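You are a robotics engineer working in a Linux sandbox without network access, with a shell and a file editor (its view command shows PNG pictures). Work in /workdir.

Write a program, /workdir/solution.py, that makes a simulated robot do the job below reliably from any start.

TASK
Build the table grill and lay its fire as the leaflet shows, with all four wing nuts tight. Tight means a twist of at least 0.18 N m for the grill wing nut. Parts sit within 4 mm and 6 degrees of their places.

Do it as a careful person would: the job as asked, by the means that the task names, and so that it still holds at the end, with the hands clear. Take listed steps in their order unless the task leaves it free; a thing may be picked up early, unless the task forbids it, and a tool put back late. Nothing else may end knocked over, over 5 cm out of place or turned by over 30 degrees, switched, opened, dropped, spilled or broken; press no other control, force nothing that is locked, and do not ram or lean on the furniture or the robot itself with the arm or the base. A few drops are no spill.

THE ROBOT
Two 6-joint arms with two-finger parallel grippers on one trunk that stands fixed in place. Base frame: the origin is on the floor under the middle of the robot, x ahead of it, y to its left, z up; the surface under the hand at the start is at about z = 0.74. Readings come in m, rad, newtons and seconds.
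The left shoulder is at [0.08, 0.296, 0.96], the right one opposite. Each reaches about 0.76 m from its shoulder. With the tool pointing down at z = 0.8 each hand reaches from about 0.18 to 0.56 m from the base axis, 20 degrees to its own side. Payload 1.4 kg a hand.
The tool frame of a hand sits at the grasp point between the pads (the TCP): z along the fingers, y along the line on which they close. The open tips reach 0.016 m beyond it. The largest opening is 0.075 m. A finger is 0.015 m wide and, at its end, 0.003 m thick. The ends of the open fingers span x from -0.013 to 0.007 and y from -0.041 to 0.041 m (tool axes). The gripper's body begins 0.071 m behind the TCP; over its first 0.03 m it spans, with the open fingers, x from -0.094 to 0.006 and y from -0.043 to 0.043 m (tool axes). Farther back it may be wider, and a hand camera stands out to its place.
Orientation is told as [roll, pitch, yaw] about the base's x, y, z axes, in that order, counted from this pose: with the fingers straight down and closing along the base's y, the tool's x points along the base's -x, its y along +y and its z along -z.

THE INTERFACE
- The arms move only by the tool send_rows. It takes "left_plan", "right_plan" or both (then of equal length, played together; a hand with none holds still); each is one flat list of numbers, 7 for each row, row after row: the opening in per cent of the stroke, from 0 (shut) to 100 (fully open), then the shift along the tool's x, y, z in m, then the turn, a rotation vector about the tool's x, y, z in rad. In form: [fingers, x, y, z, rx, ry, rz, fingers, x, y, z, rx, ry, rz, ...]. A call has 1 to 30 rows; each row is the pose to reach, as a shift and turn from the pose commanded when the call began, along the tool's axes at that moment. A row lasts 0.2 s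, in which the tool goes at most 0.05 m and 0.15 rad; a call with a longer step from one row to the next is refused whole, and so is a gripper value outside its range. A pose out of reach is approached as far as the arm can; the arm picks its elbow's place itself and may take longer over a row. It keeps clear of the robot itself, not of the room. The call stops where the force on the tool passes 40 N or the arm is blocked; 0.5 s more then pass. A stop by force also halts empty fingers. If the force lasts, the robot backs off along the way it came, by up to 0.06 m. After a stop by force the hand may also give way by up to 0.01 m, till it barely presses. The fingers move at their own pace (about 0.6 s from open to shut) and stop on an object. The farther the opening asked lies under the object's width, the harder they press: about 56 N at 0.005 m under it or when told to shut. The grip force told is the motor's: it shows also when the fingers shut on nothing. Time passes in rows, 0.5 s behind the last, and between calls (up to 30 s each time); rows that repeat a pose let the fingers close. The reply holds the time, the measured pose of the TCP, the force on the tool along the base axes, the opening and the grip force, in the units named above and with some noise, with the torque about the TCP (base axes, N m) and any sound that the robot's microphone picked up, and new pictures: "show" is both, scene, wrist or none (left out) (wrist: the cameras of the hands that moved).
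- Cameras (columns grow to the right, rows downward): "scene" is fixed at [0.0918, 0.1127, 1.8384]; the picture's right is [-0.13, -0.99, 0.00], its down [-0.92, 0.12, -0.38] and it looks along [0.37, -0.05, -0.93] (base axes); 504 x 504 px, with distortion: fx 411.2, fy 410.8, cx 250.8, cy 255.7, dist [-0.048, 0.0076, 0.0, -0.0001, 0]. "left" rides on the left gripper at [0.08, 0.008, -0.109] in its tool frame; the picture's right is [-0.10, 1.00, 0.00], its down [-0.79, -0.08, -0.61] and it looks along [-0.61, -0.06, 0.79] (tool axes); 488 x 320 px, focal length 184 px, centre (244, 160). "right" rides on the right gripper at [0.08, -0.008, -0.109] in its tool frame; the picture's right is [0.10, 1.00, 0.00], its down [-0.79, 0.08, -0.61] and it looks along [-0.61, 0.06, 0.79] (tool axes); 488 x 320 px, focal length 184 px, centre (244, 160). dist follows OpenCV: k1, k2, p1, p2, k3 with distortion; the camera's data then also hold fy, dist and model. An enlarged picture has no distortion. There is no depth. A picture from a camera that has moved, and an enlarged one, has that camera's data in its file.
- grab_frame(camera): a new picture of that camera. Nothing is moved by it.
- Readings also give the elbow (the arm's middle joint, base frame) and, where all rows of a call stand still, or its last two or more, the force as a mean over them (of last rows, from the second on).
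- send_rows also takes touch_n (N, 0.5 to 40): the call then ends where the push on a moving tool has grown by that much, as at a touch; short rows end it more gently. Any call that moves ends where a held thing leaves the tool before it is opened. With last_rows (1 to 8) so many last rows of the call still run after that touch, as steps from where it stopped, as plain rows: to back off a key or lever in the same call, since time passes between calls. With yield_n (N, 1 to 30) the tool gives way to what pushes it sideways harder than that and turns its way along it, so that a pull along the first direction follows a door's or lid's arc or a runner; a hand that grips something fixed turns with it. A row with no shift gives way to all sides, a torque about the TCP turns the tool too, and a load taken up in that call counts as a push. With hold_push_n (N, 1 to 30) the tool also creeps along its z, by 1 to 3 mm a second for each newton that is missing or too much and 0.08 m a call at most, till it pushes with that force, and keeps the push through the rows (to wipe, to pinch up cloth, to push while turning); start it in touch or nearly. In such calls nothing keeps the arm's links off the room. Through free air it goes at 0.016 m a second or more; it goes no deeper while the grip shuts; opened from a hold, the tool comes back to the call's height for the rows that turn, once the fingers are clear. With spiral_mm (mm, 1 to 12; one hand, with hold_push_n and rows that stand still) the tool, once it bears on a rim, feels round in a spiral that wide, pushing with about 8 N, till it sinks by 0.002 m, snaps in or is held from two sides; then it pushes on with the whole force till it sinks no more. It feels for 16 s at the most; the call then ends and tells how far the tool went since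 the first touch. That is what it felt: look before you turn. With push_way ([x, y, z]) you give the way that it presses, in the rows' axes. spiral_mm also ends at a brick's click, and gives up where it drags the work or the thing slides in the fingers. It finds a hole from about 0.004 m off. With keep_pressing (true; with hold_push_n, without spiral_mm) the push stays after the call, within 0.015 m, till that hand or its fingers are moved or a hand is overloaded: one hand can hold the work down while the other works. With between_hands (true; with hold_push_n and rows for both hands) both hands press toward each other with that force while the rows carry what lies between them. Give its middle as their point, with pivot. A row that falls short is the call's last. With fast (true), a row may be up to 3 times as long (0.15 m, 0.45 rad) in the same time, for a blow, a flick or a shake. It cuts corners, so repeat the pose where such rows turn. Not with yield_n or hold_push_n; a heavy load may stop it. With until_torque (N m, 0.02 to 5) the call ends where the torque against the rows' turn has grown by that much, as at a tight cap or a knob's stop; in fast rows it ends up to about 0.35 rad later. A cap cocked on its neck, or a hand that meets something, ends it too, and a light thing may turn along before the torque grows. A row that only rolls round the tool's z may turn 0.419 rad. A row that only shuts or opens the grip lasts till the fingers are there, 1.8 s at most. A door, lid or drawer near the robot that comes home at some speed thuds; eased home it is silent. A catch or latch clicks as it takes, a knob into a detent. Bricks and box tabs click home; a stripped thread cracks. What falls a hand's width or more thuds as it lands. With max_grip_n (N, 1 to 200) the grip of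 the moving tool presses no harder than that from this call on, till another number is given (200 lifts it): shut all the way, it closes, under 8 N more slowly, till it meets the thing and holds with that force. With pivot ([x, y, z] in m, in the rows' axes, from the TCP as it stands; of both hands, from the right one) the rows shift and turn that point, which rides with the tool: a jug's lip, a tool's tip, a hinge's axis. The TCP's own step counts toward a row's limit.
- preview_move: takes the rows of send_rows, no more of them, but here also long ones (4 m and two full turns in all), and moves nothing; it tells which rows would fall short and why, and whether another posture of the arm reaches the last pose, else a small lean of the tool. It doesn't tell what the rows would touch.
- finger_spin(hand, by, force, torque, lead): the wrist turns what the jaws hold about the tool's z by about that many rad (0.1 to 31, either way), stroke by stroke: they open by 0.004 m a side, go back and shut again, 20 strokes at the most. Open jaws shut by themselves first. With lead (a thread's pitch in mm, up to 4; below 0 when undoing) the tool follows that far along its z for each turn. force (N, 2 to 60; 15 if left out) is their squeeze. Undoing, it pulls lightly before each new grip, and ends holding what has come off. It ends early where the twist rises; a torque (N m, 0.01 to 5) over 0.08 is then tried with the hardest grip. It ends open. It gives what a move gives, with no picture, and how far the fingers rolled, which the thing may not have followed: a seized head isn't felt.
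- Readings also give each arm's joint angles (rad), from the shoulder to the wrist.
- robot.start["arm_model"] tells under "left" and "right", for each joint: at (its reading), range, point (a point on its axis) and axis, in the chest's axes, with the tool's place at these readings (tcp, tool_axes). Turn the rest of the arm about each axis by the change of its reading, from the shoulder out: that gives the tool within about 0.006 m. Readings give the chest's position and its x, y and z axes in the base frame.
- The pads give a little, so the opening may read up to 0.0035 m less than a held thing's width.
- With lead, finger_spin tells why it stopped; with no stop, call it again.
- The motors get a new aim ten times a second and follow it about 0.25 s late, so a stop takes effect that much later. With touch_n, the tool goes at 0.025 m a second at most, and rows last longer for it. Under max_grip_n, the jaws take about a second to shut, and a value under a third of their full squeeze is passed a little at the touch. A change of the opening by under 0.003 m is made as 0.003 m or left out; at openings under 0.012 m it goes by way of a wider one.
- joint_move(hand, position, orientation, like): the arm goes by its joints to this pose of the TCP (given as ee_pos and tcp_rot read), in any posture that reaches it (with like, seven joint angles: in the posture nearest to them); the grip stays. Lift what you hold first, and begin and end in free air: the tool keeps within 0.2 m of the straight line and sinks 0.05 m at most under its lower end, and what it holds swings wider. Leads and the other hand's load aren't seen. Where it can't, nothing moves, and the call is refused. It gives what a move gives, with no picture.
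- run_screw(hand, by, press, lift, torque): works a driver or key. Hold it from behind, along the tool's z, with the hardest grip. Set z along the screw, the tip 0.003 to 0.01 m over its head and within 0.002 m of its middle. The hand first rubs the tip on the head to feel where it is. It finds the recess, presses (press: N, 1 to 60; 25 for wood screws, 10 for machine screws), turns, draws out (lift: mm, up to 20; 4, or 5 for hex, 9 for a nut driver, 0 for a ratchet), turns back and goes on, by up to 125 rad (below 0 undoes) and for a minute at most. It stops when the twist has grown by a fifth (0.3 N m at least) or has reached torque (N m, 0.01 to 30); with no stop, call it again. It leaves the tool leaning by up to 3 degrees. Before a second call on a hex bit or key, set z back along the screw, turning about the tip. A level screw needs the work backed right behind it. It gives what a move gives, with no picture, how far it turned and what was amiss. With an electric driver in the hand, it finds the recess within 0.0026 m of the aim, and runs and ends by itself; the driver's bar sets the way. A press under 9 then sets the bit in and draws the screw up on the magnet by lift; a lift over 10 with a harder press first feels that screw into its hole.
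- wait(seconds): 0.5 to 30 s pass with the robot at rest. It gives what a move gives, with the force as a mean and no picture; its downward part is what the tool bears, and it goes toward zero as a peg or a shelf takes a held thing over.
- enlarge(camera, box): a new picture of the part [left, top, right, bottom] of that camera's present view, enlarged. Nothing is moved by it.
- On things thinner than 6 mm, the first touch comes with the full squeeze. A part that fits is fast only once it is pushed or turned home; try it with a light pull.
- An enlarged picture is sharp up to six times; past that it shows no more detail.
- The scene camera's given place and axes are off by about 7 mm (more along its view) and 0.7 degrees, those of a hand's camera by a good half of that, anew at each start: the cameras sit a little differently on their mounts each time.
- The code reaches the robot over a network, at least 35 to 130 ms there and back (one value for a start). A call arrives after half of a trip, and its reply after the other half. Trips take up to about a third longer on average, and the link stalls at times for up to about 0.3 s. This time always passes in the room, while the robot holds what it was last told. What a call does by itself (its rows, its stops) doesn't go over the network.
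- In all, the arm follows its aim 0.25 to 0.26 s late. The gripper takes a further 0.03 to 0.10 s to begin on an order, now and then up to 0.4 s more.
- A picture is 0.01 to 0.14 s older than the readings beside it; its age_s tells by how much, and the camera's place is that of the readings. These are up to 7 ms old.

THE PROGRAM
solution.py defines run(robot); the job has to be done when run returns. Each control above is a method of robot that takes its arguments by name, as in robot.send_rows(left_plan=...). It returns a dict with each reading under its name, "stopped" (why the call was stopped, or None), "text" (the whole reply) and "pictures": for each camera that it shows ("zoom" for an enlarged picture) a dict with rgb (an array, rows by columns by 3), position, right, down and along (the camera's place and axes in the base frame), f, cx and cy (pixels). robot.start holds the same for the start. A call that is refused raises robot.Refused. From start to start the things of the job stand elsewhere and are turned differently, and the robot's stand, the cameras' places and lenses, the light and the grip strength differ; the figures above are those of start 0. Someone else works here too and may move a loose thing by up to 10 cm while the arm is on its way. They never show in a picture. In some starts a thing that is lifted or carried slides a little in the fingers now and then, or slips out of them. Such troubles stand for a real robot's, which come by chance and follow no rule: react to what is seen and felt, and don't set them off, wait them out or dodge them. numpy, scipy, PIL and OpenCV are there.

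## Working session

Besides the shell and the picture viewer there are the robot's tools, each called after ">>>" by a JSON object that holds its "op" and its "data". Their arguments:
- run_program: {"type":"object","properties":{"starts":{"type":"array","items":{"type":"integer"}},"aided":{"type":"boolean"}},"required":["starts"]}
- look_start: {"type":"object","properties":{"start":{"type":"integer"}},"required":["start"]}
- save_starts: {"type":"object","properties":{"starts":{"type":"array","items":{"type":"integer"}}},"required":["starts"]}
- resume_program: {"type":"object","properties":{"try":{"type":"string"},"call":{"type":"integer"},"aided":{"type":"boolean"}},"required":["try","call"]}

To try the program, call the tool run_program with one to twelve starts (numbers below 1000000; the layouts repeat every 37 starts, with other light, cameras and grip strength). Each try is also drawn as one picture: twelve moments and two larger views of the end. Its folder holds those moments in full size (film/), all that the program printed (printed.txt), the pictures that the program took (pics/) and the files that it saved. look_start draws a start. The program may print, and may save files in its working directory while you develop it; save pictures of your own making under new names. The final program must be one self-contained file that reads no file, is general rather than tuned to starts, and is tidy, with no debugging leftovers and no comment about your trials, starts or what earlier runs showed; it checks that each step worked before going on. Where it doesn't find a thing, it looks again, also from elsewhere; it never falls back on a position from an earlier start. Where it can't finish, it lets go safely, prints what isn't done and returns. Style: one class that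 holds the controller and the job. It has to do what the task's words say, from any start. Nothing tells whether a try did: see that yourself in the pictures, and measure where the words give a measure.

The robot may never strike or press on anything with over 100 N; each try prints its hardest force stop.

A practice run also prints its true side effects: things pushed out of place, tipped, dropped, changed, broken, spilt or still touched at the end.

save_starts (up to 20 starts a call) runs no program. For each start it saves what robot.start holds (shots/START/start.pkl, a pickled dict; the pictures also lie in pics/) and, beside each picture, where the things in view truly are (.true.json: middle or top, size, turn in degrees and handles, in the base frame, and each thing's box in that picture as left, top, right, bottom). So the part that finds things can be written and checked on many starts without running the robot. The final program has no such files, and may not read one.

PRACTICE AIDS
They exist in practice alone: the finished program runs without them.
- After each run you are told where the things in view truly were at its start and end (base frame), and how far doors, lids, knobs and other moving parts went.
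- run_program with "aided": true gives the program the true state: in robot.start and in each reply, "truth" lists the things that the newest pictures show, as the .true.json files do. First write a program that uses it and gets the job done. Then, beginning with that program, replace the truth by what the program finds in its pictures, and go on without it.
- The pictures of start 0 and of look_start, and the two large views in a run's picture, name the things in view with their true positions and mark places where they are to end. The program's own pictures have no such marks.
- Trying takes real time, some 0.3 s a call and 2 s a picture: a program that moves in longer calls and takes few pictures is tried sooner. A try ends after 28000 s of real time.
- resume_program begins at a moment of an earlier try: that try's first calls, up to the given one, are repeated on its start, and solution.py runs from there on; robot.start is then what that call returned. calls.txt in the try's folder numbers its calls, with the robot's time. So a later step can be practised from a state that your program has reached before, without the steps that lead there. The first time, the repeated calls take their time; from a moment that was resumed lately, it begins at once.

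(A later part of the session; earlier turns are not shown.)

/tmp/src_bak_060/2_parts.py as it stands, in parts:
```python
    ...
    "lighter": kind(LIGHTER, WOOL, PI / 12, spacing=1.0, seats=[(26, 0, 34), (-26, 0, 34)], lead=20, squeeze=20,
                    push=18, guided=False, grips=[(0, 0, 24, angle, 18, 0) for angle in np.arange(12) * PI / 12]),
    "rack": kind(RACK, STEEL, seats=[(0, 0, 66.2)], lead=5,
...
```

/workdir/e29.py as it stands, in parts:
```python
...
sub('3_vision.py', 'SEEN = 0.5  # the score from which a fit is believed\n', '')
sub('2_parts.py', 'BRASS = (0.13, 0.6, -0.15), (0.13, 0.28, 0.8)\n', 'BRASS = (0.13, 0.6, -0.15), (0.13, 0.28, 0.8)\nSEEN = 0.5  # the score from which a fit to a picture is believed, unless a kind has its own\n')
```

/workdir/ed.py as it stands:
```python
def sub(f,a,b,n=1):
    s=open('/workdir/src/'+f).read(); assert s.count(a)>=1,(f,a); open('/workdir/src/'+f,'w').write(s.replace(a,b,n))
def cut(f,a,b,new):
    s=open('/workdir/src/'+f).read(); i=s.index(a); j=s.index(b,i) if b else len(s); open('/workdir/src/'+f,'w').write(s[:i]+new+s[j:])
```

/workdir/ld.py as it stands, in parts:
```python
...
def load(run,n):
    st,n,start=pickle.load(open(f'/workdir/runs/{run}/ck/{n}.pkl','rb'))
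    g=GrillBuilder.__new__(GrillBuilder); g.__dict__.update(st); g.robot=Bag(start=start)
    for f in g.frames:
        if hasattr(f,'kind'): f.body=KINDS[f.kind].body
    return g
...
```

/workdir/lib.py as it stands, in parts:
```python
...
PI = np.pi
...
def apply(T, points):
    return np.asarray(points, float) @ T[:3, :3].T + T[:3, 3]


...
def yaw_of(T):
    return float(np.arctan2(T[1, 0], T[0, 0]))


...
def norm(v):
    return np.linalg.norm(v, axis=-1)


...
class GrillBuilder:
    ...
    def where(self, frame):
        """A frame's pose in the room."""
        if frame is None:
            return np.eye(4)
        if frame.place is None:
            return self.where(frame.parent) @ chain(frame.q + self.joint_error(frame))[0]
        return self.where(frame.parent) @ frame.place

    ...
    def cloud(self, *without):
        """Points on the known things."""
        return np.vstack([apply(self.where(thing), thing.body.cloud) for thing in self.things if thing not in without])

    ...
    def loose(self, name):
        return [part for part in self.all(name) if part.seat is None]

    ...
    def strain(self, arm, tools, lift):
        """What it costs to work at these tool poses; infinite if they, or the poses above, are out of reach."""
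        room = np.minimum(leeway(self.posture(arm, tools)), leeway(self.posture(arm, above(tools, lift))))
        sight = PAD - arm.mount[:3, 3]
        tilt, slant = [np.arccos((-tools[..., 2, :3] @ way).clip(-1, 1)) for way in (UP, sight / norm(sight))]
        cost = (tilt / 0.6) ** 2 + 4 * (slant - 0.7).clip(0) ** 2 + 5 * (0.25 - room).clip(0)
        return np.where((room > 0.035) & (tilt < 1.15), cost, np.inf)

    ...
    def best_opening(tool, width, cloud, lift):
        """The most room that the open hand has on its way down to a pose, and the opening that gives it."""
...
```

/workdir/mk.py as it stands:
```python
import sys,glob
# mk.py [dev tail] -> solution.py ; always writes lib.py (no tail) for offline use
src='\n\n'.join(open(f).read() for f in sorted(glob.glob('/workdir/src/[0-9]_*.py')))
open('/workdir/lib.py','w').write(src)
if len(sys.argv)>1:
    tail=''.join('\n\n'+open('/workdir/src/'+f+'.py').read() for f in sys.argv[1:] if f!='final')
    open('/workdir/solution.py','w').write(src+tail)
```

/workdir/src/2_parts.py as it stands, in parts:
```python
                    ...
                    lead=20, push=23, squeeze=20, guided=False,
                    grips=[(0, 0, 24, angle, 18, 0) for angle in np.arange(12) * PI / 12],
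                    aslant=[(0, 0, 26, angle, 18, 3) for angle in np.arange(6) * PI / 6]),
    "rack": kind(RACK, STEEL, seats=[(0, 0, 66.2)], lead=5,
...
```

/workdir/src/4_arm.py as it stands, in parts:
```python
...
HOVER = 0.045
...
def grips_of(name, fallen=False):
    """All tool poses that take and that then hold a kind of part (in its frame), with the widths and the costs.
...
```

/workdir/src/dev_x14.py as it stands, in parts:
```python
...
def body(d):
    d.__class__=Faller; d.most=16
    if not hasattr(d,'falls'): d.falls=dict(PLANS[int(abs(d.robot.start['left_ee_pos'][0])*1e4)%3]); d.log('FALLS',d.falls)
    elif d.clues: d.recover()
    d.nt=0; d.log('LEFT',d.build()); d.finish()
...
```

```bash
cd /workdir && cat src/5_job.py
```

```text
# ---------------------------------------------------------------- the controller and the job

class GrillBuilder:
    """Keeps the estimate of robot and parts, moves the arms and carries out the leaflet's steps.

    A frame has a parent (none for the room), a place in it, and a slice of the filter's covariance.
    """

    def __init__(self, robot):
        self.robot = robot
        self.frames, self.things, self.cov = [], [], np.zeros((0, 0))
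        self.plate, self.reply, self.drags = None, robot.start, 0
        self.sites, self.clues, self.phantoms, self.tried = [], [], [], []
        self.scene = self.add_frame("scene", None, told_pose(robot.start["pictures"]["scene"]), spread_of(7, 12))
        self.arms = [self.add_arm(name, side) for name, side in (("left", 1), ("right", -1))]
        self.add_thing("trunk", None, np.eye(4), spread_of(0.1, 0.1))

    # ------------------------------------------------------------ the estimate

    def add_frame(self, name, parent, place, spread, **more):
        first = len(self.cov)
        self.cov = block_diag(self.cov, np.diag(np.square(spread)))
        self.frames.append(Bag(at=slice(first, len(self.cov)), name=name, parent=parent, place=place, **more))
        return self.frames[-1]

    def add_thing(self, name, parent, place, spread):
        self.things.append(self.add_frame(f"{name} {len(self.frames)}", parent, place, spread, kind=name,
                                          body=KINDS[name].body, seat=None, turned=0.0, tight=False))
        return self.things[-1]

    def add_arm(self, name, side):
        start = self.robot.start
        foot = pose(np.add(start["chest position"], start["arm_model"][name]["point"][0]))
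        told = self.told_tool(start, name)
        mount = inv(told) @ told_pose(start["pictures"][name])
        q = joints_for(inv(foot) @ told)
        base = self.add_frame(f"{name} base", None, foot, spread_of(3, 10))
        joints = self.add_frame(f"{name} joints", base, None, JOINT_ERRORS.ravel(), q=q, errors=np.zeros((4, 6)))
        tool = self.add_frame(f"{name} tool", joints, np.eye(4), spread_of(5, 35))
        camera = self.add_frame(name, tool, mount, spread_of((3, 3, 6), 6))
        return Bag(name=name, side=side, foot=foot, mount=mount, base=base, joints=joints, tool=tool, camera=camera,
                   aim=None, bias=np.zeros(6), friction=FRICTION, opening=STROKE, width=start[f"{name}_grip_width"],
                   held=None, plan=None, empty_bias=None, parked=False)

    @staticmethod
    def told_tool(reply, name):
        return pose(reply[f"{name}_ee_pos"], Rotation.from_euler("xyz", reply[f"{name}_tcp_rot"]).as_matrix()) @ DOWN

    def where(self, frame):
        """A frame's pose in the room."""
        if frame is None:
            return np.eye(4)
        if frame.place is None:
            return self.where(frame.parent) @ chain(frame.q + self.joint_error(frame))[0]
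        return self.where(frame.parent) @ frame.place

    @staticmethod
    def joint_error(joints):
        return (joints.errors * error_weights(joints.q)).sum(0)

    def influence(self, frame):
        """How each of the filter's errors moves a frame, as a step of the room."""
        if frame is None:
            return np.zeros((6, len(self.cov)))
        moves = self.influence(frame.parent)
        if frame.place is None:
            _, points, axes = chain(frame.q + self.joint_error(frame))
            turns = carry(self.where(frame.parent)) @ np.c_[np.cross(points, axes), axes].T
            moves[:, frame.at] = np.hstack([turns * weights for weights in error_weights(frame.q)])
        else:
            moves[:, frame.at] = carry(self.where(frame))
        return moves

    def correct(self, change):
        for frame in self.frames:
            if frame.place is None:
                frame.errors = frame.errors + change[frame.at].reshape(4, 6)
            else:
                frame.place = frame.place @ step(change[frame.at])

    def doubt(self, frame, spread, about=np.eye(4)):
        """Add uncertainty to a frame, given at a pose in its own axes."""
        moves = carry(about) * spread
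        self.cov[frame.at, frame.at] += moves @ moves.T

    def put(self, frame, parent, place, spread, about=np.eye(4)):
        """Start the estimate of a frame anew."""
        frame.parent, frame.place = parent, place
        self.cov[frame.at] = self.cov[:, frame.at] = 0
        self.doubt(frame, spread, about)

    def lay(self, thing, place, within=3):
        """Start the estimate of a thing anew as lying on the table, within so many mm of a pose."""
        self.put(thing, None, place, spread_of((within, within, 0.2), (2, 2, 50)), pose(turn=place[:3, :3].T))

    def note_posture(self, arm, told):
        """Take a new reading of the tool; the passing joint errors fade with the way that was gone."""
        joints = arm.joints
        q = joints_for(inv(arm.foot) @ told)
        if np.isnan(q).any():
            return
        keep = np.repeat(np.exp(-abs(q - joints.q).sum() / np.array([np.inf, np.inf, 1.0, 0.006])), 6)
        joints.q, joints.errors = q, joints.errors * keep.reshape(4, 6)
        self.cov[joints.at] *= keep[:, None]
        self.cov[:, joints.at] *= keep
        self.cov[joints.at, joints.at] += np.diag(JOINT_ERRORS.ravel() ** 2 * (1 - keep ** 2))

    # ------------------------------------------------------------ seeing

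    def picture(self, camera, box, zoom):
        """A view of a box of a camera's picture, pieced together from enlargements."""
        size = np.array(self.robot.start["pictures"][camera.name]["rgb"].shape[1::-1])
        low, high = np.clip(box, 0, size)
        tile = np.ceil(size / np.clip((size / np.maximum(high - low, 1)).min(), zoom, 5.9))
        spare = np.maximum(tile - (high - low), 0) / 2
        first, last = np.clip([low - spare, high + spare - tile], 0, size - tile)
        counts = np.ceil((last - first - 4).clip(0) / (tile - 6)).astype(int) + 1
        tiles = [self.robot.enlarge(camera=camera.name, box=[int(n) for n in (u, v, u + tile[0], v + tile[1])])
                 ["pictures"]["zoom"] for u in np.linspace(first[0], last[0], counts[0])
                 for v in np.linspace(first[1], last[1], counts[1])]
        view = view_of(tiles)
        view.camera = camera
        for arm in self.arms:
            if camera is arm.camera:
                self.note_posture(arm, view.told @ inv(arm.mount))
        return view

    def picture_of(self, camera, points, margin=0.008, zoom=1.9):
        """A view that holds these points of the room as far as the camera sees them."""
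        lens = self.robot.start["pictures"][camera.name]
        seen = apply(inv(self.where(camera)), points)
        pixels = project(Bag(f=lens["f"], centre=np.array([lens["cx"], lens["cy"]])), seen)
        border = margin * lens["f"] / max(seen[:, 2].mean(), 0.1) + 2
        low, high = pixels.min(0) - border, pixels.max(0) + border
        if camera is not self.scene:
            high[1] = min(high[1], 240)
        return self.picture(camera, (low, high), zoom)

    def screens(self, camera, without=()):
        """What may stand in a camera's way: the things and the hands."""
        back = inv(self.where(camera))
        found = [(thing.body, back @ self.where(thing), 0.0003) for thing in self.things if thing not in without]
        for arm in self.arms:
            tool = back @ self.where(arm.tool)
            if arm.tool not in without:
                found += [(body, tool @ place, 0.001) for body, place in zip(FINGERS, finger_places(arm.width))]
                found.append((HOUSING if camera is arm.camera else PALM, tool, 0.002))
            if camera is not arm.camera and not arm.parked:
                _, points, axes = chain(arm.joints.q)
                for start, end in zip(points[1:3], points[2:4]):
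                    along = (end - start) / norm(end - start)
                    limb = pose(start, np.c_[along, axes[1], np.cross(along, axes[1])])
                    found.append((LIMB, back @ arm.foot @ limb, 0))
        return found

    def group(self, thing):
        """A thing with all that rides on it."""
        return [thing] + [other for other in self.things if other.parent is thing]

    def fit(self, view, frame, items, screens):
        """Fit items to a view, within what the estimate allows for their frame."""
        eye, T = self.where(view.camera), self.where(frame)
        moves = carry(inv(T)) @ (self.influence(frame) - self.influence(view.camera))
        corners = np.vstack([apply(place, body.box) for body, place in items])
        ray = np.r_[corners.mean(0) - apply(inv(T), eye[:3, 3]), 0, 0, 0]
        size = norm(np.ptp(corners, axis=0))
        # The models are good to a tenth of a millimetre or two, which tells the more on the distance.
        blur = 0.0002 + 0.0003 * norm(ray)
        noise = np.diag(np.r_[[blur] * 3, [blur / size] * 3] ** 2) + np.outer(ray, ray) * (blur / size) ** 2
        if frame in self.all("shield") and frame.parent is view.camera.parent:  # seen on edge
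            noise += np.diag(spread_of((10, 0, 10), (0, 200, 0)) ** 2)
        spread = np.linalg.cholesky(moves @ self.cov @ moves.T + noise)
        fit = align(view, items, inv(eye) @ T, spread, screens)
        fit.gain = self.cov @ moves.T @ np.linalg.inv(spread).T
        fit.step = spread @ fit.moved
        return fit

    def measure(self, view, frame, items=None, least=SEEN, wide=False):
        """Update the estimate by a frame's fit in a view. Gives the fit; its score is under least if it failed.

        With wide, a doubtful fit is tried again as if the thing had shifted and the arm erred more than is usual.
        """
        members = [frame] if items else self.group(frame)
        items = items or [(part.body, np.eye(4) if part is frame else part.place) for part in members]
        screens = self.screens(view.camera, members)
        fit = self.fit(view, frame, items, screens)
        if wide and fit.score < 0.7:
            before = self.cov.copy()
            self.unsettle(frame, view.camera)
            second = self.fit(view, frame, items, screens)
            if second.score > max(fit.score + 0.07, least) and len(second.points) > 0.6 * len(fit.points):
                fit = second
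            else:
                self.cov = before
        # After a long step the fit is repeated, since the filter is linear only over short ones.
        if fit.score >= least and (norm(fit.step[:3]) > 0.004 or norm(fit.step[3:]) > 0.03):
            self.correct(fit.gain @ fit.moved)
            fit = self.fit(view, frame, items, self.screens(view.camera, members))
        if fit.score >= least:
            self.correct(fit.gain @ fit.moved)
            self.cov -= fit.gain @ (np.eye(6) - np.linalg.inv(fit.information)) @ fit.gain.T
        return fit

    def unsettle(self, thing, camera):
        """Allow for a thing's having slid in the fingers or on its support, and for an unusual error of the arm."""
        for arm in self.arms:
            if thing is arm.held:
                return self.doubt(thing, spread_of((3, 1, 3), (50, 100, 50)), inv(thing.place) @ pose(PAD))
        spread = spread_of(2, 50) if thing.parent else spread_of((3, 3, 0.2), (2, 2, 40))
        self.doubt(thing, spread, pose(turn=self.where(thing)[:3, :3].T))
        for arm in self.arms:
            if camera is arm.camera:
                slow = arm.joints.at.start + np.arange(12, 18)
                self.cov[slow, slow] += 0.008 ** 2

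    def corners(self, *things):
        return np.vstack([apply(self.where(thing), thing.body.box) for thing in things])

    def look(self, camera, thing, margin=0.008):
        """Picture a thing and measure it. Gives the fit."""
        return self.measure(self.picture_of(camera, self.corners(thing), margin), thing, wide=True)

    # ------------------------------------------------------------ moving

    def call(self, control, **arguments):
        reply = self.reply = getattr(self.robot, control)(**arguments)
        for arm in self.arms:
            self.note_posture(arm, self.told_tool(reply, arm.name))
            arm.width = reply[f"{arm.name}_grip_width"]
        for arm in self.arms:
            if arm.held and (arm.width < 0.0007 or "left the tool" in (reply["stopped"] or "")):
                arm.aim, part = None, arm.held
                self.forget(part)
                raise RuntimeError(f"the {part.kind} slipped out of the fingers")
        return reply

    def posture(self, arm, tool):
        """The joint readings at which the tool truly has this pose, or these poses."""
        q = joints_for(inv(self.where(arm.base)) @ tool @ inv(arm.tool.place), 0.008)
        return q - self.joint_error(arm.joints)

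    def tools_at(self, arm, postures):
        base, error = self.where(arm.base), self.joint_error(arm.joints)
        return np.array([base @ chain(q + error)[0] @ arm.tool.place for q in postures])

    def anchor(self, arm):
        """Give the arm its aim outright, since rows count from a command that may have drifted from it.

        After a stop, the aim is where the arm stands.
        """
        if arm.aim is None:
            arm.aim = np.clip(arm.joints.q + arm.bias, *LIMITS)
        T = arm.foot @ chain(arm.aim)[0] @ DOWN
        with suppress(self.robot.Refused):
            self.call("joint_move", hand=arm.name, position=T[:3, 3].tolist(),
                      orientation=Rotation.from_matrix(T[:3, :3]).as_euler("xyz").tolist())

    def send(self, arm, aims, **options):
        """Send one row for each of these aims of the joints. Gives the reason if the robot stopped them."""
        if arm.aim is None:
            self.anchor(arm)
        scale = 3 if options.get("fast") else 1
        path, aims = [arm.aim], np.clip(aims, LIMITS[0] + 0.01, LIMITS[1] - 0.01)
        for aim, length in zip(aims, row_lengths([arm.aim, *aims], 0.047 * scale, 0.143 * scale)):
            path += list(np.linspace(path[-1], aim, int(length) + 2)[1:])
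        for first in range(0, len(path) - 1, 30):
            start = inv(chain(path[first])[0])
            rows = [(100 * arm.opening / STROKE, *unstep(start @ chain(q)[0])) for q in path[first + 1:][:30]]
            reply = self.call("send_rows", **{f"{arm.name}_plan": np.ravel(rows).tolist()}, **options)
            if reply["stopped"] or "out of reach" in reply["text"]:
                arm.aim = None
                return reply["stopped"] or "out of reach"
        arm.aim = path[-1]
        return None

    def drive(self, arm, postures, speed=1.0, learn=0.3, force=(0, 0, 0), **options):
        """Follow a path of postures; each moving joint is aimed ahead by what its friction holds it back."""
        if arm.aim is None:
            self.anchor(arm)
        arm.parked = False
        start = trail = arm.joints.q
        aims, play = [], 0.0012
        for q in paced([start, *postures], speed):
            trail = np.clip(trail, q - play, q + play)
            aims.append(q + arm.bias + arm.friction * (q - trail) / play + bearing(q, force))
        stopped = self.send(arm, aims, **options)
        if not stopped:
            miss = np.where(abs(q - start) > 0.01, q - arm.joints.q, 0).clip(-0.05 * learn, 0.05 * learn)
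            arm.bias = np.clip(arm.bias + learn * miss, -0.06, 0.06)
            if not arm.held:
                arm.friction = np.clip(arm.friction + 0.1 * miss * (q - trail) / play, 0.4 * FRICTION, 2 * FRICTION)
        return stopped

    def straight(self, arm, tool, start=None):
        """Postures along the straight way of the tool to a pose."""
        start = self.where(arm.tool) if start is None else start
        way = unstep(inv(start) @ tool)
        count = int(max(norm(way[:3]) / 0.01, norm(way[3:]) / 0.08)) + 1
        return self.posture(arm, between(start, tool, np.arange(1, count + 1) / count))

    def move(self, arm, tool, speed=0.5, **options):
        """Move the tool straight to a pose."""
        postures = self.straight(arm, tool)
        if leeway(postures).min() < -0.01:
            raise RuntimeError(f"the {arm.name} arm cannot reach its aim")
        return self.drive(arm, postures, speed, **options)

    def nudge(self, arm, tool, points, upward):
        """Bring points of the tool's frame to where that pose has them, by as few joints as pays."""
        _, pivots, axes = chain(arm.joints.q + self.joint_error(arm.joints))
        back = inv(self.where(arm.base))
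        here = apply(back @ self.where(arm.tool), points)
        weights = np.array([1, 1, upward]) / np.sqrt(len(points))
        miss = ((apply(back @ tool, points) - here) * weights).ravel()
        levers = np.array([(np.cross(axis, here - pivot) * weights).ravel() for pivot, axis in zip(pivots, axes)]).T
        choices = []
        for joints in (np.arange(1, 64)[:, None] >> np.arange(6)) & 1:
            used = levers * joints
            change = np.linalg.solve(used.T @ used + 0.01 ** 2 * np.eye(6), used.T @ miss)
            choices.append((norm(miss - used @ change) ** 2 + ((used * LANDING) ** 2).sum() / 2, change))
        return self.drive(arm, [arm.joints.q + min(choices, key=lambda choice: choice[0])[1]])

    def miss(self, arm, tool, points, upward):
        """How far points of the tool's frame are at most from where that pose has them."""
        return norm((apply(tool, points) - apply(self.where(arm.tool), points)) * (1, 1, upward)).max()

    def settle(self, arm, tool, points, within, upward=1.0, tries=5):
        """Nudge till no point is farther than this from its place. Tells whether that was so from the first."""
        for done in range(tries):
            miss = self.miss(arm, tool, points, upward)
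            if miss < within:
                return done == 0
            if done == 1 and miss > 0.003:
                self.anchor(arm)
            self.nudge(arm, tool, points, upward)
        return False

    def set_fingers(self, arm, opening, **options):
        arm.opening = float(np.clip(opening, 0, STROKE))
        if arm.aim is None:
            self.anchor(arm)
        return self.send(arm, [arm.aim], **options)

    def cloud(self, *without):
        """Points on the known things."""
        return np.vstack([apply(self.where(thing), thing.body.cloud) for thing in self.things if thing not in without])

    def hazards(self, arm):
        """Points that a travelling hand keeps clear of; it stays high while a tall thing is not yet found."""
        ceiling = np.mgrid[0.42:0.75:0.01, -0.3:0.5:0.01, 0.835:0.84:0.01].reshape(3, -1).T
        found = self.all("leg stand") and self.all("shield stand")
        return self.cloud(arm.held) if found else np.r_[self.cloud(arm.held), ceiling]

    def lifted(self, arm, tool, level):
        """The tool raised to a level, and drawn toward the arm's foot if it cannot get there otherwise."""
        top = above(tool, max(level - tool[2, 3], 0))
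        inward = (arm.foot - tool)[:3, 3] * (1, 1, 0)
        for pull in np.arange(0, 0.16, 0.015):
            for lean in (0, 0.15, 0.3):
                turn = pose(turn=lean * np.cross(UP, inward) / norm(inward))
                near = pose(top[:3, 3] + pull * inward / norm(inward), (turn @ top)[:3, :3])
                if leeway(self.posture(arm, near)) > 0.02:
                    return near
        return tool

    def route(self, arm, goal, room=0.02):
        """The lowest way through free air to a posture."""
        ends = self.tools_at(arm, [arm.joints.q, goal])
        cloud = self.hazards(arm)
        load = arm.held and (arm.held.body, arm.held.place)
        width, routes = max(arm.width, arm.opening), []
        for level in (TABLE, *(ends[:, 2, 3].min() + np.arange(0.02, 0.2, 0.025))):
            tops = [self.lifted(arm, end, level) for end in ends]
            path = [arm.joints.q, *self.straight(arm, tops[0], ends[0]), *self.straight(arm, tops[1], ends[1])[::-1]]
            path = np.array([*path, goal])
            path = fine(path[leeway(path) > -0.05], 0.05)
            tools = self.tools_at(arm, path)
            rooms = np.array([hand_clearance(tool, width, cloud, load, room) for tool in tools])
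            away = [norm((tools - end)[:, :2, 3]) for end in ends]
            needs = np.minimum(min(rooms[0], 0.005) + 0.4 * away[0], min(rooms[-1], 0.005) + 0.4 * away[1])
            routes.append(((rooms - needs.clip(None, room)).min(), path))
            if routes[-1][0] > -0.002:
                break
        spare, path = max(routes, key=lambda route: route[0])
        if spare < -0.8 * room:
            raise RuntimeError(f"the {arm.name} arm has no free way")
        return path[1:]

    def open_to(self, arm, opening):
        """Choose the opening for the next move; fingers that would meet something on their way are lifted first."""
        tool, cloud = self.where(arm.tool), self.cloud()
        if min(hand_clearance(tool, width, cloud) for width in np.linspace(arm.width, opening, 8)) < 0.002:
            self.withdraw(arm, 0.03)
        arm.opening = opening

    def travel(self, arm, tool):
        """Take the tool through free air to a pose, with the other arm out of the way."""
        self.park(*(other for other in self.arms if other is not arm))
        goal = self.posture(arm, tool)
        if leeway(goal) < -0.01:
            raise RuntimeError(f"the {arm.name} arm cannot reach its aim")
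        stopped = self.drive(arm, self.route(arm, goal))
        if stopped:
            raise RuntimeError(f"the {arm.name} arm was stopped on its way: {stopped}")
        self.anchor(arm)

    def park(self, *arms):
        """Swing arms aside, with their cameras turned to the table."""
        for arm in arms:
            if not arm.parked:
                aside = np.array([1.5 * arm.side, 0.2, 0.15, -0.35, -0.55 * arm.side, -1.9 * arm.side])
                arm.parked = not self.drive(arm, self.route(arm, aside))
```

```bash
cd /workdir && cat src/4_arm.py; cat > t65.py <<'EOF'
from ld import *
import time
g=load('060_start27',1695)
for t in g.things:
    if t.seat is None and t.kind!='trunk': print(t.kind, g.where(t)[:3,3]*1000, '%.0f'%np.degrees(yaw_of(g.where(t))))
part=g.loose('lighter')[0]
gr=grips_of('lighter',False); print(len(gr[0]))
picks=g.where(part)@gr[0]
others=g.cloud(part)
for arm in g.arms:
    c=g.strain(arm,picks,HOVER); idx=np.flatnonzero(c<np.inf); print(arm.name,len(idx))
    res=[(g.best_opening(picks[i],gr[2][i],np.vstack([others[norm(others-picks[i][:3,3])<.26],apply(g.where(part),part.body.cloud)]),HOVER),i) for i in idx[:400]]
    res.sort(reverse=True)
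    for r,i in res[:6]: print(np.array(r)*1000,'%.1f'%c[i],gr[3][i],picks[i][:3,2]*100)
EOF
timeout 300 python3 t65.py
```

```text
# ---------------------------------------------------------------- arm and hand

# Joint angles count from the posture with the upper arm upright and the fingers down.
AXES = np.eye(3)[[2, 1, 1, 1, 0, 2]]
LINKS = np.array([(20, 0, 41), (0, 0, 264), (245, 0, 60), (0, 0, -74), (0, 0, 0), (-44, 0, -166.3)]) * MM
LIMITS = np.array([(-2.58, -1.53, -1.05, -3.1, -1.53, -2.06), (2.58, 2.06, 1.48, -0.035, 1.53, 2.06)])
REACH = 0.5111  # from the shoulder to the wrist, with the elbow at its limit
DOWN = pose(turn=(0, PI, 0))
FRICTION = np.array([5, 14, 10, 9, 11, 7.5]) * MM  # rad by which a moving joint trails its aim
LANDING = 0.0025  # rad by which that varies
STIFFNESS = np.array([80, 80, 80, 10, 10, 10])  # N m for each rad
# What the joint readings miss (rad): offset, sag for each N m, a slowly changing rest, and rattle.
JOINT_ERRORS = np.array([[30] * 6, [5, 5, 5, 20, 20, 20], [4.5] * 6, [0.8] * 6]) * MM
STROKE = 0.075
HOVER = 0.045
LEANS = np.arange(-3, 4) * 0.09
HOOK = 0.008  # how far behind and below an edge the fingers' ends go to draw a part along
PAD = np.array([1.2, 0, 11]) * MM  # the point between the pads that grips, in the tool's frame
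JAWS = PAD + np.array([(0, 20, 0), (0, -20, 0), (0, 0, -20)]) * MM

# Sections of a finger: z, back and front x, inner and outer distance from the pad's face.
SECTIONS = [[(x, y, z) for x in (back, 7) for y in (inner, outer)] for z, back, inner, outer in (
    (16, -4, 0, 2.8), (-10.8, -25.7, 0, 7.7), (-45, -56.6, 3, 21), (-71, -94, 3, 28))]
FINGER = [np.vstack(SECTIONS[:2]), np.vstack(SECTIONS[1:]), block((-92, -50), (3, 21), (-71, -44))]
FINGER_ENDS, FINGER_ROOTS = [np.vstack(mirrored([np.array(section)], 1)) * MM for section in SECTIONS[:2]]
FINGERS = [shape([solid * (1, side, 1) for solid in FINGER], spacing=3) for side in (1, -1)]
PALM = shape([block((-94, 8), 44, (-135, -71)), block((-85, -3), 40, (-210, -135)),
              block((8, 104), 24, (-135, -94))], spacing=20)
HOUSING = shape([block((-94, 8), 44, (-135, -71))], spacing=20)
LIMB = shape([block((-50, 310), 42, 50)], spacing=50)


def finger_tip(side):
    """The end of a finger, of which only the outline is looked for."""
    body = shape([np.vstack(SECTIONS[i:i + 2]) * (1, side, 1) for i in (0, 1)], spacing=1)
    height = body.points[:, 2]
    keep = (height > -0.036) & ((abs(body.tangent[:, 2]) > 0.3) | (height > 0.0155))
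    for field in ("points", "tangent", "first", "second", "soft", "span"):
        setattr(body, field, getattr(body, field)[keep])
    body.soft[:] = True
    return body


FINGER_TIPS = [finger_tip(1), finger_tip(-1)]


def finger_places(width):
    return [flat(0, side * width / 2, 0) for side in (1, -1)]


def chain(q):
    """The tool's pose and the joints' points and axes, from the arm's foot."""
    T, points, axes = np.eye(4), [], []
    for angle, axis, link in zip(q, AXES, LINKS):
        points.append(T[:3, 3])
        axes.append(T[:3, :3] @ axis)
        T = T @ pose(turn=axis * angle) @ pose(link)
    return T @ DOWN, np.array(points), np.array(axes)


def joints_for(T, slack=0.0):
    """Joint angles for one or many tool poses given from the arm's foot; not numbers beyond the reach and slack."""
    R = T[..., :3, :3] @ DOWN[:3, :3]
    x, y, z = np.moveaxis(T[..., :3, 3] - R @ LINKS[5], -1, 0)
    swing = np.arctan2(y, x)
    cos, sin = np.cos(swing)[..., None], np.sin(swing)[..., None]
    ahead, aside = cos * R[..., 0, :] + sin * R[..., 1, :], cos * R[..., 1, :] - sin * R[..., 0, :]
    pitch = np.arctan2(ahead[..., 2], R[..., 2, 2])
    out = np.hypot(x, y) - LINKS[0, 0] - LINKS[3, 2] * np.sin(pitch)
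    up = z - LINKS[0, 2] - LINKS[3, 2] * np.cos(pitch)
    upper, fore = norm(LINKS[1:3])
    with np.errstate(invalid="ignore"):
        reach = np.hypot(out, up)
        reach = np.where((REACH < reach) & (reach < REACH + slack), REACH, reach)
        bend = np.arccos((reach ** 2 - upper ** 2 - fore ** 2) / (2 * upper * fore))
    shoulder = np.arctan2(out, up) - np.arctan2(fore * np.sin(bend), upper + fore * np.cos(bend))
    elbow = bend - np.arctan2(LINKS[2, 0], LINKS[2, 2])
    return np.stack([swing, shoulder, elbow, pitch - shoulder - elbow, -np.arcsin(aside[..., 2].clip(-1, 1)),
                     np.arctan2(aside[..., 0], aside[..., 1])], -1)


def leeway(q):
    """How far one or many postures are from the nearest joint limit."""
    return np.nan_to_num(np.minimum(q - LIMITS[0], LIMITS[1] - q).min(-1), nan=-1)


def bearing(q, force):
    """By how much the joints are aimed beyond a posture for the fingers to exert a force."""
    tool, points, axes = chain(q)
    return np.cross(axes, apply(tool, PAD) - points) @ force / STIFFNESS


def error_weights(q):
    """How much each of the joint errors counts in a posture; sag goes by the torque of the arm's weight."""
    tool, points, axes = chain(q)
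    masses = [(1.2, points[1:3].mean(0)), (1.0, points[2:4].mean(0)), (0.4, points[4]), (0.35, points[5]),
              (0.7, apply(tool, (-0.03, 0, -0.09)))]
    weights = np.ones((4, 6))
    for j in range(6):
        moment = sum(mass * (centre - points[j]) for mass, centre in masses[max(j - 1, 0):])
        weights[1, j] = 9.8 * np.cross(UP, moment) @ axes[j]
    return weights


def tool_pose(position, yaw=0.0, tilt=0.0):
    """A tool pointing down, turned by the yaw, with the fingers tilted away from its camera's side."""
    return flat(*position, yaw) @ pose(turn=(0, -tilt, 0)) @ DOWN


def above(tool, height):
    """One or many tool poses higher up; close to the trunk, the way up leads away from it."""
    higher = raised(tool, height)
    higher[..., 0, 3] += 0.35 * min(height, HOVER) * (tool[..., 0, 3] < 0.2)
    return higher


@cache
def grips_of(name, fallen=False):
    """All tool poses that take and that then hold a kind of part (in its frame), with the widths and the costs.

    One that has fallen over may be taken from all round, and with the very ends of the fingers.
    """
    this, grips = KINDS[name], []
    tilts = np.radians(np.arange(-180, 180, 7.5) if fallen else np.arange(-60, 61, 7.5))
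    listed = this.grips if fallen and name == "lighter" else this.grips + this.aslant
    for grip, side, tilt, short in product(listed, (PI / 2, -PI / 2), tilts, range(1 + fallen)):
        *point, angle, width, cost = grip
        middle, back = tool_pose(np.array(point) * MM, angle + side, tilt), pose(-PAD - UP * 0.003 * short)
        if hand_clearance(pose(UP) @ middle @ back, (width + 3) * MM, this.body.cloud + UP, far=0.001) > -0.001:
            axis = 2.8 * middle[2, :3] if name == "nut" else np.eye(3)[0]
            for lean in LEANS if grip in this.aslant else [0]:
                grips.append((middle @ pose(turn=lean * axis) @ back, middle @ back, width * MM,
                              cost + short + this.toll * abs(lean)))
    return [np.array(column) for column in zip(*grips)]


def pointing(heading, lean, roll):
    """The tool's pose with the shut fingers' ends on the origin, leaning so that they point along a heading."""
    turn = pose(turn=lean * np.array([np.sin(heading), -np.cos(heading), 0])) @ tool_pose((0, 0, 0), heading + roll)
    ends = apply(turn, FINGER_ENDS)
    return pose(-ends[ends[:, 2] < ends[:, 2].min() + 0.0005].mean(0)) @ turn


def riding(tool, way):
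    """How much (0 to 1) fingers that end on the origin tend to ride up on an edge when they move a way."""
    roots = apply(tool, FINGER_ROOTS)
    return np.sin(np.arctan2(roots @ way, roots[:, 2]).max().clip(0, PI / 2)) ** 2


def between(start, end, shares):
    """Poses on the straight way from one pose to another."""
    turn = rotvec(inv(start) @ end)
    return np.array([pose(start[:3, 3] + share * (end - start)[:3, 3], (start @ pose(turn=share * turn))[:3, :3])
                     for share in shares])


def row_lengths(postures, shift, turn):
    """How many rows of this shift and turn each step of a path takes."""
    tools = [chain(q)[0] for q in postures]
    steps = np.array([unstep(inv(a) @ b) for a, b in zip(tools, tools[1:])])
    return np.maximum(norm(steps[:, :3]) / shift, norm(steps[:, 3:]) / turn)


def resampled(postures, lengths, marks):
    """The postures at these marks along a path whose steps have the given lengths."""
    return np.array([np.interp(marks, np.r_[0, np.cumsum(lengths)], joint) for joint in np.transpose(postures)]).T


def fine(postures, size=0.08):
    """The same path in steps of at most this many rad."""
    lengths = abs(np.diff(postures, axis=0)).max(1) / size + 1e-9
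    marks = np.r_[0, np.cumsum(lengths)]
    return resampled(postures, lengths, np.union1d(marks, np.arange(0, marks[-1])))


def paced(postures, speed):
    """A posture for each row along a path, slow at its start, round its corners and at its end."""
    postures = fine(postures)
    lengths = row_lengths(postures, 0.04 * speed, 0.125 * speed) + 1e-9
    moves = np.flatnonzero(lengths * speed > 0.05)
    ways = np.diff(postures, axis=0)[moves]
    lengths[moves[1:]] += 0.75 * norm(np.diff(ways / norm(ways)[:, None], axis=0)) ** 2
    count = int(lengths.sum() + 2.5) if lengths.sum() > 0.33 else 1
    rows = np.arange(count)
    shares = np.cumsum(np.minimum(1, np.minimum((rows + 1) / 2, (count - rows) / 3)))
    return resampled(postures, lengths, shares / shares[-1] * lengths.sum())


def hand_clearance(tool, width, cloud, load=None, far=0.02):
    """How far the hand, with its load (body, pose in the tool), stays from the cloud and the table.

    The robot keeps its fingers off its own trunk as if they were wide open.
    """
    cloud = cloud[norm(cloud - tool[:3, 3]) < 0.25]
    points = apply(inv(tool), cloud)
    trunk = (cloud[:, 0] < 0.167) & (cloud[:, 2] > 0.775)
    folded = np.c_[points[:, 0], abs(points[:, 1]) - np.where(trunk, STROKE, width) / 2, points[:, 2]]
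    corners = [*(np.vstack(FINGERS[i].solids) + (0, side * width / 2, 0) for i, side in enumerate((1, -1))),
               *PALM.solids]
    tips = apply(tool, np.vstack([FINGER_ENDS + place[:3, 3] for place in finger_places(STROKE)]))
    room = min(clearance(FINGERS[0], folded, far), clearance(PALM, points, far + 0.004) - 0.004,
               clearance(KINDS["trunk"].body, tips, far) if trunk.any() else far)
    if load:
        room = min(room, clearance(load[0], apply(inv(load[1]), points), far))
        corners.append(apply(load[1], load[0].box))
    return min(room, apply(tool, np.vstack(corners))[:, 2].min() - TABLE)
plate [445.9 -39.7 739.9] 86
leaflet [719.  -83.  739.9] 6
rack [ 411.  -281.6  740. ] 88
shield stand [ 582.1 -110.6  739.8] -90
shield [ 582.  -110.6  743.8] -90
leg stand [581.5  60.6 740.1] -90
lighter [ 650.5 -105.1  740. ] -7
1836
left 9
[-18.4  38. ] 7.4 3.7199999999999998 [ 63.1 -59.5 -49.8]
[-18.8  38. ] 7.2 3.0 [ 68.8 -52.6 -50. ]
[-19.2  38. ] 7.3 4.4399999999999995 [ 78.6 -37.5 -49.2]
[-19.3  38. ] 7.1 3.7199999999999998 [ 74.  -45.2 -49.8]
[-20.1  38. ] 7.2 0.0 [ 68.8 -52.6 -50. ]
[-20.4  38. ] 7.5 0.0 [ 80.1 -32.9 -50. ]
right 128
[-0.3 38. ] 2.8 5.16 [ 43.9  47.2 -76.5]
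[-1.5 38. ] 2.3 0.0 [ 48.2  37.2 -79.3]
[-1.6 38. ] 3.4 0.0 [ 36.9  48.4 -79.3]
[-2. 38.] 2.5 4.4399999999999995 [ 48.4  39.6 -78.1]
[-2.1 38. ] 4.0 4.4399999999999995 [ 26.7  66.7 -69.6]
[-2.4 38. ] 1.8 4.4399999999999995 [ 24.1  46.5 -85.2]
```

```bash
cd /workdir && diff /tmp/src_bak_060/4_arm.py src/4_arm.py; cp /tmp/src_bak_060/4_arm.py src/4_arm.py; cat > e30.py <<'EOF'
from ed import *
sub('2_parts.py', '''for angle in np.arange(12) * PI / 12],
                    aslant=[(0, 0, 26, angle, 18, 3) for angle in np.arange(6) * PI / 6]),''', '''for angle in np.arange(12) * PI / 12]),''')
EOF
python3 e30.py; for f in 1_geometry 2_parts 3_vision 5_job 6_find 7_plan 8_work; do diff /tmp/src_bak_060/$f.py src/$f.py; done; python3 mk.py; awk 'length>120{print FILENAME": "FNR": "length}' src/[1-8]_*.py; cat src/6_find.py
```

```text
125c125,126
<     for grip, side, tilt, short in product(this.grips + this.aslant, (PI / 2, -PI / 2), tilts, range(1 + fallen)):
---
>     listed = this.grips if fallen and name == "lighter" else this.grips + this.aslant
>     for grip, side, tilt, short in product(listed, (PI / 2, -PI / 2), tilts, range(1 + fallen)):
43a44
> SEEN = 0.5  # the score from which a fit to a picture is believed, unless a kind has its own
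60c61
<                 "grips": [], "aslant": [], **more}
---
>                 "grips": [], "aslant": [], "seen": SEEN, **more}
97c98,99
<     "log": kind(LOG, IRON, seats=[(x, 0, 34) for x in (0, 52, -52)], lead=10, squeeze=25, guided=False, faces=6,
---
>     "log": kind(LOG, IRON, faces=6, seen=0.43, seats=[(x, 0, 34) for x in (0, 52, -52)],
>                 lead=10, push=13, squeeze=25, guided=False,
99,100c101,103
<     "lighter": kind(LIGHTER, WOOL, PI / 12, spacing=1.0, seats=[(26, 0, 34), (-26, 0, 34)], lead=20, squeeze=20,
<                     push=18, guided=False, grips=[(0, 0, 24, angle, 18, 0) for angle in np.arange(12) * PI / 12]),
---
>     "lighter": kind(LIGHTER, WOOL, PI / 12, spacing=1.0, seats=[(26, 0, 34), (-26, 0, 34)],
>                     lead=20, push=23, squeeze=20, guided=False,
>                     grips=[(0, 0, 24, angle, 18, 0) for angle in np.arange(12) * PI / 12]),
4d3
< SEEN = 0.5  # the score from which a fit is believed
215c215
<         fit = self.measure(view, part, wide=wide)
---
>         fit = self.measure(view, part, least=KINDS[part.kind].seen, wide=wide)
31c31
<         """A seat's pose in the room."""
---
>         """A seat's pose in the room; it follows its guides, though only halfway if the part lies loose on them."""
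40c40
<             shift = guides[0].place @ inv(guides[0].seat)
---
>             shift = step(unstep(guides[0].place @ inv(guides[0].seat)) * (1 if KINDS[name].guided else 0.5))
16c16
<             if fit.score < SEEN and len(fit.points) > HIDDEN:
---
>             if fit.score < KINDS[part.kind].seen and len(fit.points) > HIDDEN:
186a187,188
>             if attempt % 3 == 2 and this.body.high[0] > 0.06:
>                 self.unsettle(part, plan.arm.camera)
205c207
<         within = 0.005 if name == "shield" else 0.0035
---
>         within = 0.005 if name == "shield" else 0.0035 if KINDS[name].guided else 0.0026
207c209
<             if offset[2] > rest + over and norm(offset[:2]) < within:
---
>             if offset[2] > rest + (over if KINDS[name].guided else 0.003) and norm(offset[:2]) < within:
263,268c265,277
<         off = inv(self.goal(part.kind, part.seat)) @ self.where(part)
<         centre, turn = part.body.box.mean(0), rotvec(off) * (1, 1, part.kind not in ("nut", "lighter"))
<         shift = apply(off, centre) - centre
<         if part.kind == "nut":
<             shift[2] = max(shift[2] - THREAD, 0)
<         return norm(shift) > 0.0032 or norm(turn) > 0.085
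---
>         goals, weights = [self.goal(part.kind, part.seat)], np.ones(3)
>         if not KINDS[part.kind].guided:
>             grate, weights = self.all("grate")[0], np.array([1, 1, 0.5])
>             goals = [base @ part.seat for base in (self.where(self.plate), self.where(grate) @ inv(grate.seat))]
>         for goal in goals:
>             off = inv(goal) @ self.where(part)
>             moves = apply(off, part.body.box) - part.body.box
>             shift, turn = moves.mean(0), rotvec(off) * (1, 1, part.kind not in ("nut", "lighter"))
>             if part.kind == "nut":
>                 shift[2] = max(shift[2] - THREAD, 0)
>             if norm(shift * weights) > 0.0032 or norm(turn) > 0.085 or np.ptp(moves[:, 2]) > 0.0036:
>                 return True
>         return False
src/7_plan.py: 173: 122
src/8_work.py: 305: 122
    # ------------------------------------------------------------ finding the things

    def all(self, name):
        return [thing for thing in self.things if thing.kind == name]

    def missing(self):
        """How many things of each kind are not known at present, the big ones first."""
        names = "plate, leaflet, bowl, rack, grate, pan, shield stand, leg stand, handle, log, nut, lighter".split(", ")
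        names += [KINDS[stand].load[0] for stand in ("leg stand", "shield stand") if self.all(stand)]
        counts = {name: len(getattr(KINDS[name], "seats", [0])) - len(self.all(name)) for name in names}
        return {name: count for name, count in counts.items() if count > 0}

    def forget(self, thing, mistaken=True):
        """Give up a thing, to look for it first where it was thought to be, and warily if that was mistaken."""
        stand = thing.parent in self.all(f"{thing.kind} stand") and thing.parent
        if stand and len(self.group(stand)) > len(self.all(thing.kind)):
            thing = stand
        if mistaken and thing.parent is None:
            self.phantoms.append(thing)
        self.clues.insert(0, (thing.kind, self.where(thing)[:2, 3]))
        self.things = [other for other in self.things if other is not thing and other.parent is not thing]
        for arm in self.arms:
            if arm.held is thing:
                arm.held, arm.bias = None, arm.empty_bias

    def distance(self, point):
        """How far a point is from the nearer arm's foot."""
        return min(norm(point[:2] - arm.foot[:2, 3]) for arm in self.arms)

    def stock(self, stand, view=None):
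        """Enter missing parts in the empty places of their stand; with a view, only those that it shows there."""
        name, _, spots = KINDS[stand.kind].load
        for spot in np.array(spots) * MM:
            if name in self.missing() and all(norm(part.place[:3, 3] - spot) > 0.01 for part in self.group(stand)[1:]):
                part = self.add_thing(name, stand, pose(spot), spread_of((0.6, 0.6, 0.2), (10, 10, 20)))
                if view and self.measure(view, part, least=0.6, wide=True).score < 0.6:
                    self.things.remove(part)

    def adopt(self, view, name, place, rest, lodged):
        """Enter a thing that a view shows at this place, with its load if it is a stand."""
        thing, upright = self.add_thing(name, None, place, 1.5 * LODGED), place @ inv(rest)
        if not lodged:
            self.lay(thing, flat(*upright[:2, 3], TABLE, yaw_of(upright)) @ rest, 12)
        if KINDS[name].load:
            self.stock(thing)
        self.measure(view, thing, least=0.2)
        self.sites.append(upright[:2, 3])
        if name == "plate":
            self.plate = thing

    def gather(self, view, names, least, area=WORK_AREA, fallen=False, levels=(0,)):
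        """Enter those missing things of these kinds that a view shows; with fallen, however they lie."""
        for name in [name for name in self.missing() if name in names]:
            for stand in self.all(f"{name} stand"):
                self.stock(stand, view)
            eye, screens, found = self.where(view.camera), self.screens(view.camera), []
            phantoms, count = [old.place for old in self.phantoms if old.kind == name], self.missing().get(name, 0)
            for rest, level in product(rests_of(name) if fallen and name in ORDER else [np.eye(4)], levels):
                for merit, place in recognise(view, eye, name, screens, area, rest, 2 * count + 4, level):
                    errors = sum(norm((old - place)[:2, 3]) + abs(old - place)[2, 2] / 20 < 0.025 for old in phantoms)
                    found.append((merit - 0.12 * min(errors, 2), place, rest))
            for merit, place, rest in sorted(found, key=lambda find: 0.1 * (find[2][2, 2] < 0.99) - find[0]):
                if merit > least and name in self.missing() and self.possible(name, place, any(levels)):
                    if merit * exposure(view, name, inv(eye) @ place, self.screens(view.camera)) > least:
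                        self.adopt(view, name, place, rest, any(levels))

    def possible(self, name, place, lodged):
        """Whether a kind of thing can be at a place: within reach, in no other thing and, if lodged, on one."""
        body = KINDS[name].body
        points = apply(place, np.r_[body.cloud, body.inner])
        gap = min(clearance(body, apply(inv(place), self.cloud())),
                  *(clearance(thing.body, apply(inv(self.where(thing)), points)) for thing in self.things
                    if thing.kind != f"{name} stand"))
        near = self.distance(place[:3, 3]) < 0.7 + body.high[:2].max()
        return near and -0.006 < gap < (0.006 if lodged else np.inf)

    def survey(self, names, fallen=False):
        """Look for things with the scene camera."""
        self.park(*self.arms)
        lens = self.robot.start["pictures"]["scene"]
        corners = np.vstack([block(*WORK_AREA.T, (TABLE, TABLE + 0.05)), (0.85, 0, 1.0)])
        self.gather(self.picture_of(self.scene, corners, zoom=2.9 * 411 / lens["f"]), names, 0.55, fallen=fallen)

    def viewpoints(self, arm, target, distance):
        """Tool poses from which the hand's camera sees a point past the fingers, with their costs, the best first."""
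        heading = np.arctan2(*(target - arm.foot[:3, 3])[1::-1])
        sighted = arm.mount[:3, 3] + distance * np.array([-0.29, 0, 0.957])
        tools = np.array([tool_pose(target, heading + yaw, tilt) @ pose(-sighted)
                          for yaw in np.arange(-1.75, 1.8, 0.25) for tilt in np.arange(-0.3, 0.8, 0.15)])
        room = leeway(self.posture(arm, tools))
        slant = np.arccos((((tools @ arm.mount)[:, 2, 3] - target[2]) / distance).clip(-1, 1))
        costs = slant ** 2 + 3 * (0.25 - room).clip(0)
        cloud = self.hazards(arm)
        load = arm.held and (arm.held.body, arm.held.place)
        return ((costs[i], tools[i]) for i in np.argsort(costs)[:120]
                if room[i] > 0.05 and hand_clearance(tools[i], STROKE, cloud, load, 0.04) > 0.03)

    def visit(self, target, distance):
        """Bring the free hand's camera that is best placed for it over a point. Gives its arm, if one gets there."""
        choices = [(*found, arm) for arm in self.arms if not arm.held
                   for found in islice(self.viewpoints(arm, target, distance), 1)]
        if not choices:
            return None
        _, tool, arm = min(choices, key=lambda choice: choice[0])
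        self.open_to(arm, STROKE)
        self.travel(arm, tool)
        return arm

    def scan(self, spot, names=(), least=0.6, fallen=False, levels=(0,)):
        """Check the things round a spot of the table with a hand's camera, and look for missing ones there."""
        arm = self.visit(np.r_[spot[:2], TABLE], 0.32)
        if not arm:
            return
        view, lost = self.picture(arm.camera, ((0, 0), (488, 300)), 1.9), []
        near = [thing for thing in self.things if thing.parent is None and thing.kind not in ("trunk", "leaflet")
                and norm(thing.place[:2, 3] - spot[:2]) < 0.2]
        for thing in near:
            fit = self.measure(view, thing, least=0.55, wide=True)
            shown = exposure(view, thing.kind, fit.T, self.screens(view.camera, self.group(thing)))
            if fit.score < 0.42 and shown == 1:
                lost.append(thing.kind)
                if thing is not self.plate:
                    self.forget(thing)
        self.gather(view, set(names) & {"leaflet"}, least)
        area = np.clip(spot[:2] + np.array([[-1], [1]]) * (0.14 if any(levels) else 0.22), *WORK_AREA)
        self.gather(view, [*names, *lost], least, area, fallen, levels)
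        if "plate" in lost:
            self.find_plate()

    def confirm(self, part, least, levels):
        """Find a part that was seen from afar anew from near by, where it shows better how it lies."""
        arm = self.visit(part.place[:3, 3], 0.21)
        if arm:
            view = self.picture_of(arm.camera, self.corners(part), 0.07, zoom=2.9)
            self.things.remove(part)
            count = len(self.things)
            self.gather(view, [part.kind], least, part.place[:2, 3] + np.array([[-0.06], [0.06]]), True, levels)
            if len(self.things) == count:
                self.phantoms.append(part)

    def search(self, names, fallen=False, sweeps=1):
        """Look for the missing things of these kinds: where they were, from above, on other things, then all over."""
        def scan(spots, least, levels=(0,)):
            for spot in spots:
                known = list(self.things)
                wanted = [name for name in self.missing() if name in names and (name in ORDER or not any(levels))]
                if wanted and spot is None:
                    self.survey(wanted, fallen)
                elif wanted:
                    self.scan(spot, wanted, least, fallen, levels)
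                for part in [thing for thing in self.things if thing not in known]:
                    if fallen and part.kind in ORDER and not part.parent and part.body.high[0] < 0.03:
                        self.confirm(part, least - 0.1, levels)

        def nearest(spots):
            return sorted(spots, key=lambda spot: sum(norm(spot - clue) for clue in clues))

        clues = [spot for name, spot in self.clues if name in names][:2]
        scan(clues and [*clues, None], 0.6)
        big = [thing for thing in self.things[1:] if fallen and not thing.parent and 0.06 < thing.body.high[0] < 0.13]
        for least, shift in [(0.6, np.zeros(2)), (0.47, np.array([0.05, 0.1]))][:sweeps]:
            spots = nearest([*clues, *SWEEP] + shift)
            scan(spots[:4], least)
            scan(nearest(thing.place[:2, 3] + shift / 3 for thing in big)[:3], least + 0.05, LEVELS)
            scan(spots[4:], least)
        self.clues = [(name, spot) for name, spot in self.clues if name in self.missing()]

    def find_plate(self):
        """Find the foot plate again, with all that stands on it, after it has been shifted."""
        place = self.where(self.plate)
        arm = self.visit(place[:3, 3], 0.32)
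        view = self.picture_of(arm.camera if arm else self.scene, self.corners(self.plate), 0.12)
        screens = self.screens(view.camera, self.group(self.plate))
        area = place[:2, 3] + np.array([[-0.13], [0.13]])
        spots = [spot for _, spot in recognise(view, self.where(view.camera), "plate", screens, area)]
        for spot in [*spots, place]:
            yaw = yaw_of(place) + wrap(yaw_of(spot) - yaw_of(place), PI)
            self.lay(self.plate, flat(*spot[:2, 3], TABLE, yaw), 5)
            if self.measure(view, self.plate, least=0.55).score > 0.55:
                return
        raise RuntimeError("the foot plate is not found again")

    def calibrate(self, arm):
        """Learn where the fingers are in the camera's view, then the arm's errors from views of the foot plate."""
        self.travel(arm, tool_pose((0.3, 0.33 * arm.side, 0.89), 0, -0.25))
        for opening in (STROKE, 0.025, 0.05):
            self.set_fingers(arm, opening)
            view = self.picture(arm.camera, ((164, 105), (324, 210)), 3)
            view.faint = 0.14
            self.measure(view, arm.tool, list(zip(FINGER_TIPS, finger_places(arm.width))), 0.3)
        done = []
        for distance in (0.30, 0.25, 0.22):
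            tools = [tool for _, tool in islice(self.viewpoints(arm, self.where(self.plate)[:3, 3], distance), 40)]
            if tools:
                done.append(max(tools, key=lambda tool: min([norm(rotvec(inv(tool) @ t)) for t in done], default=0)))
                self.travel(arm, done[-1])
                if self.look(arm.camera, self.plate, margin=0.05 / len(done)).score < SEEN:
                    self.find_plate()

    def best_of(self, view, thing, places, spread):
        """Measure a thing from that one of these places from which it fits a view best; if none does, it stays."""
        before, fits = (thing.place, self.cov.copy()), []
        self.doubt(thing, spread)
        for thing.place in places:
            fits.append(self.fit(view, thing, [(thing.body, np.eye(4))], self.screens(view.camera, [thing])))
        most = max(len(fit.points) for fit in fits)
        thing.place = places[np.argmax([fit.score * min(len(fit.points), 0.5 * most) for fit in fits])]
        fit = self.measure(view, thing)
        if fit.score < SEEN:
            thing.place, self.cov = before
        return fit

    def examine(self, view, part, wide=True):
        """Measure a part; a doubtful nut, whose hub fits in any turn, is tried in other turns as well."""
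        fit = self.measure(view, part, least=KINDS[part.kind].seen, wide=wide)
        if part.kind == "nut" and fit.score < 0.63 and len(fit.points):
            places = [part.place @ flat(0, 0, 0, turn) for turn in np.arange(-4, 4) * PI / 8]
            return self.best_of(view, part, places, spread_of(1.5, (0, 0, 120)))
        return fit
```

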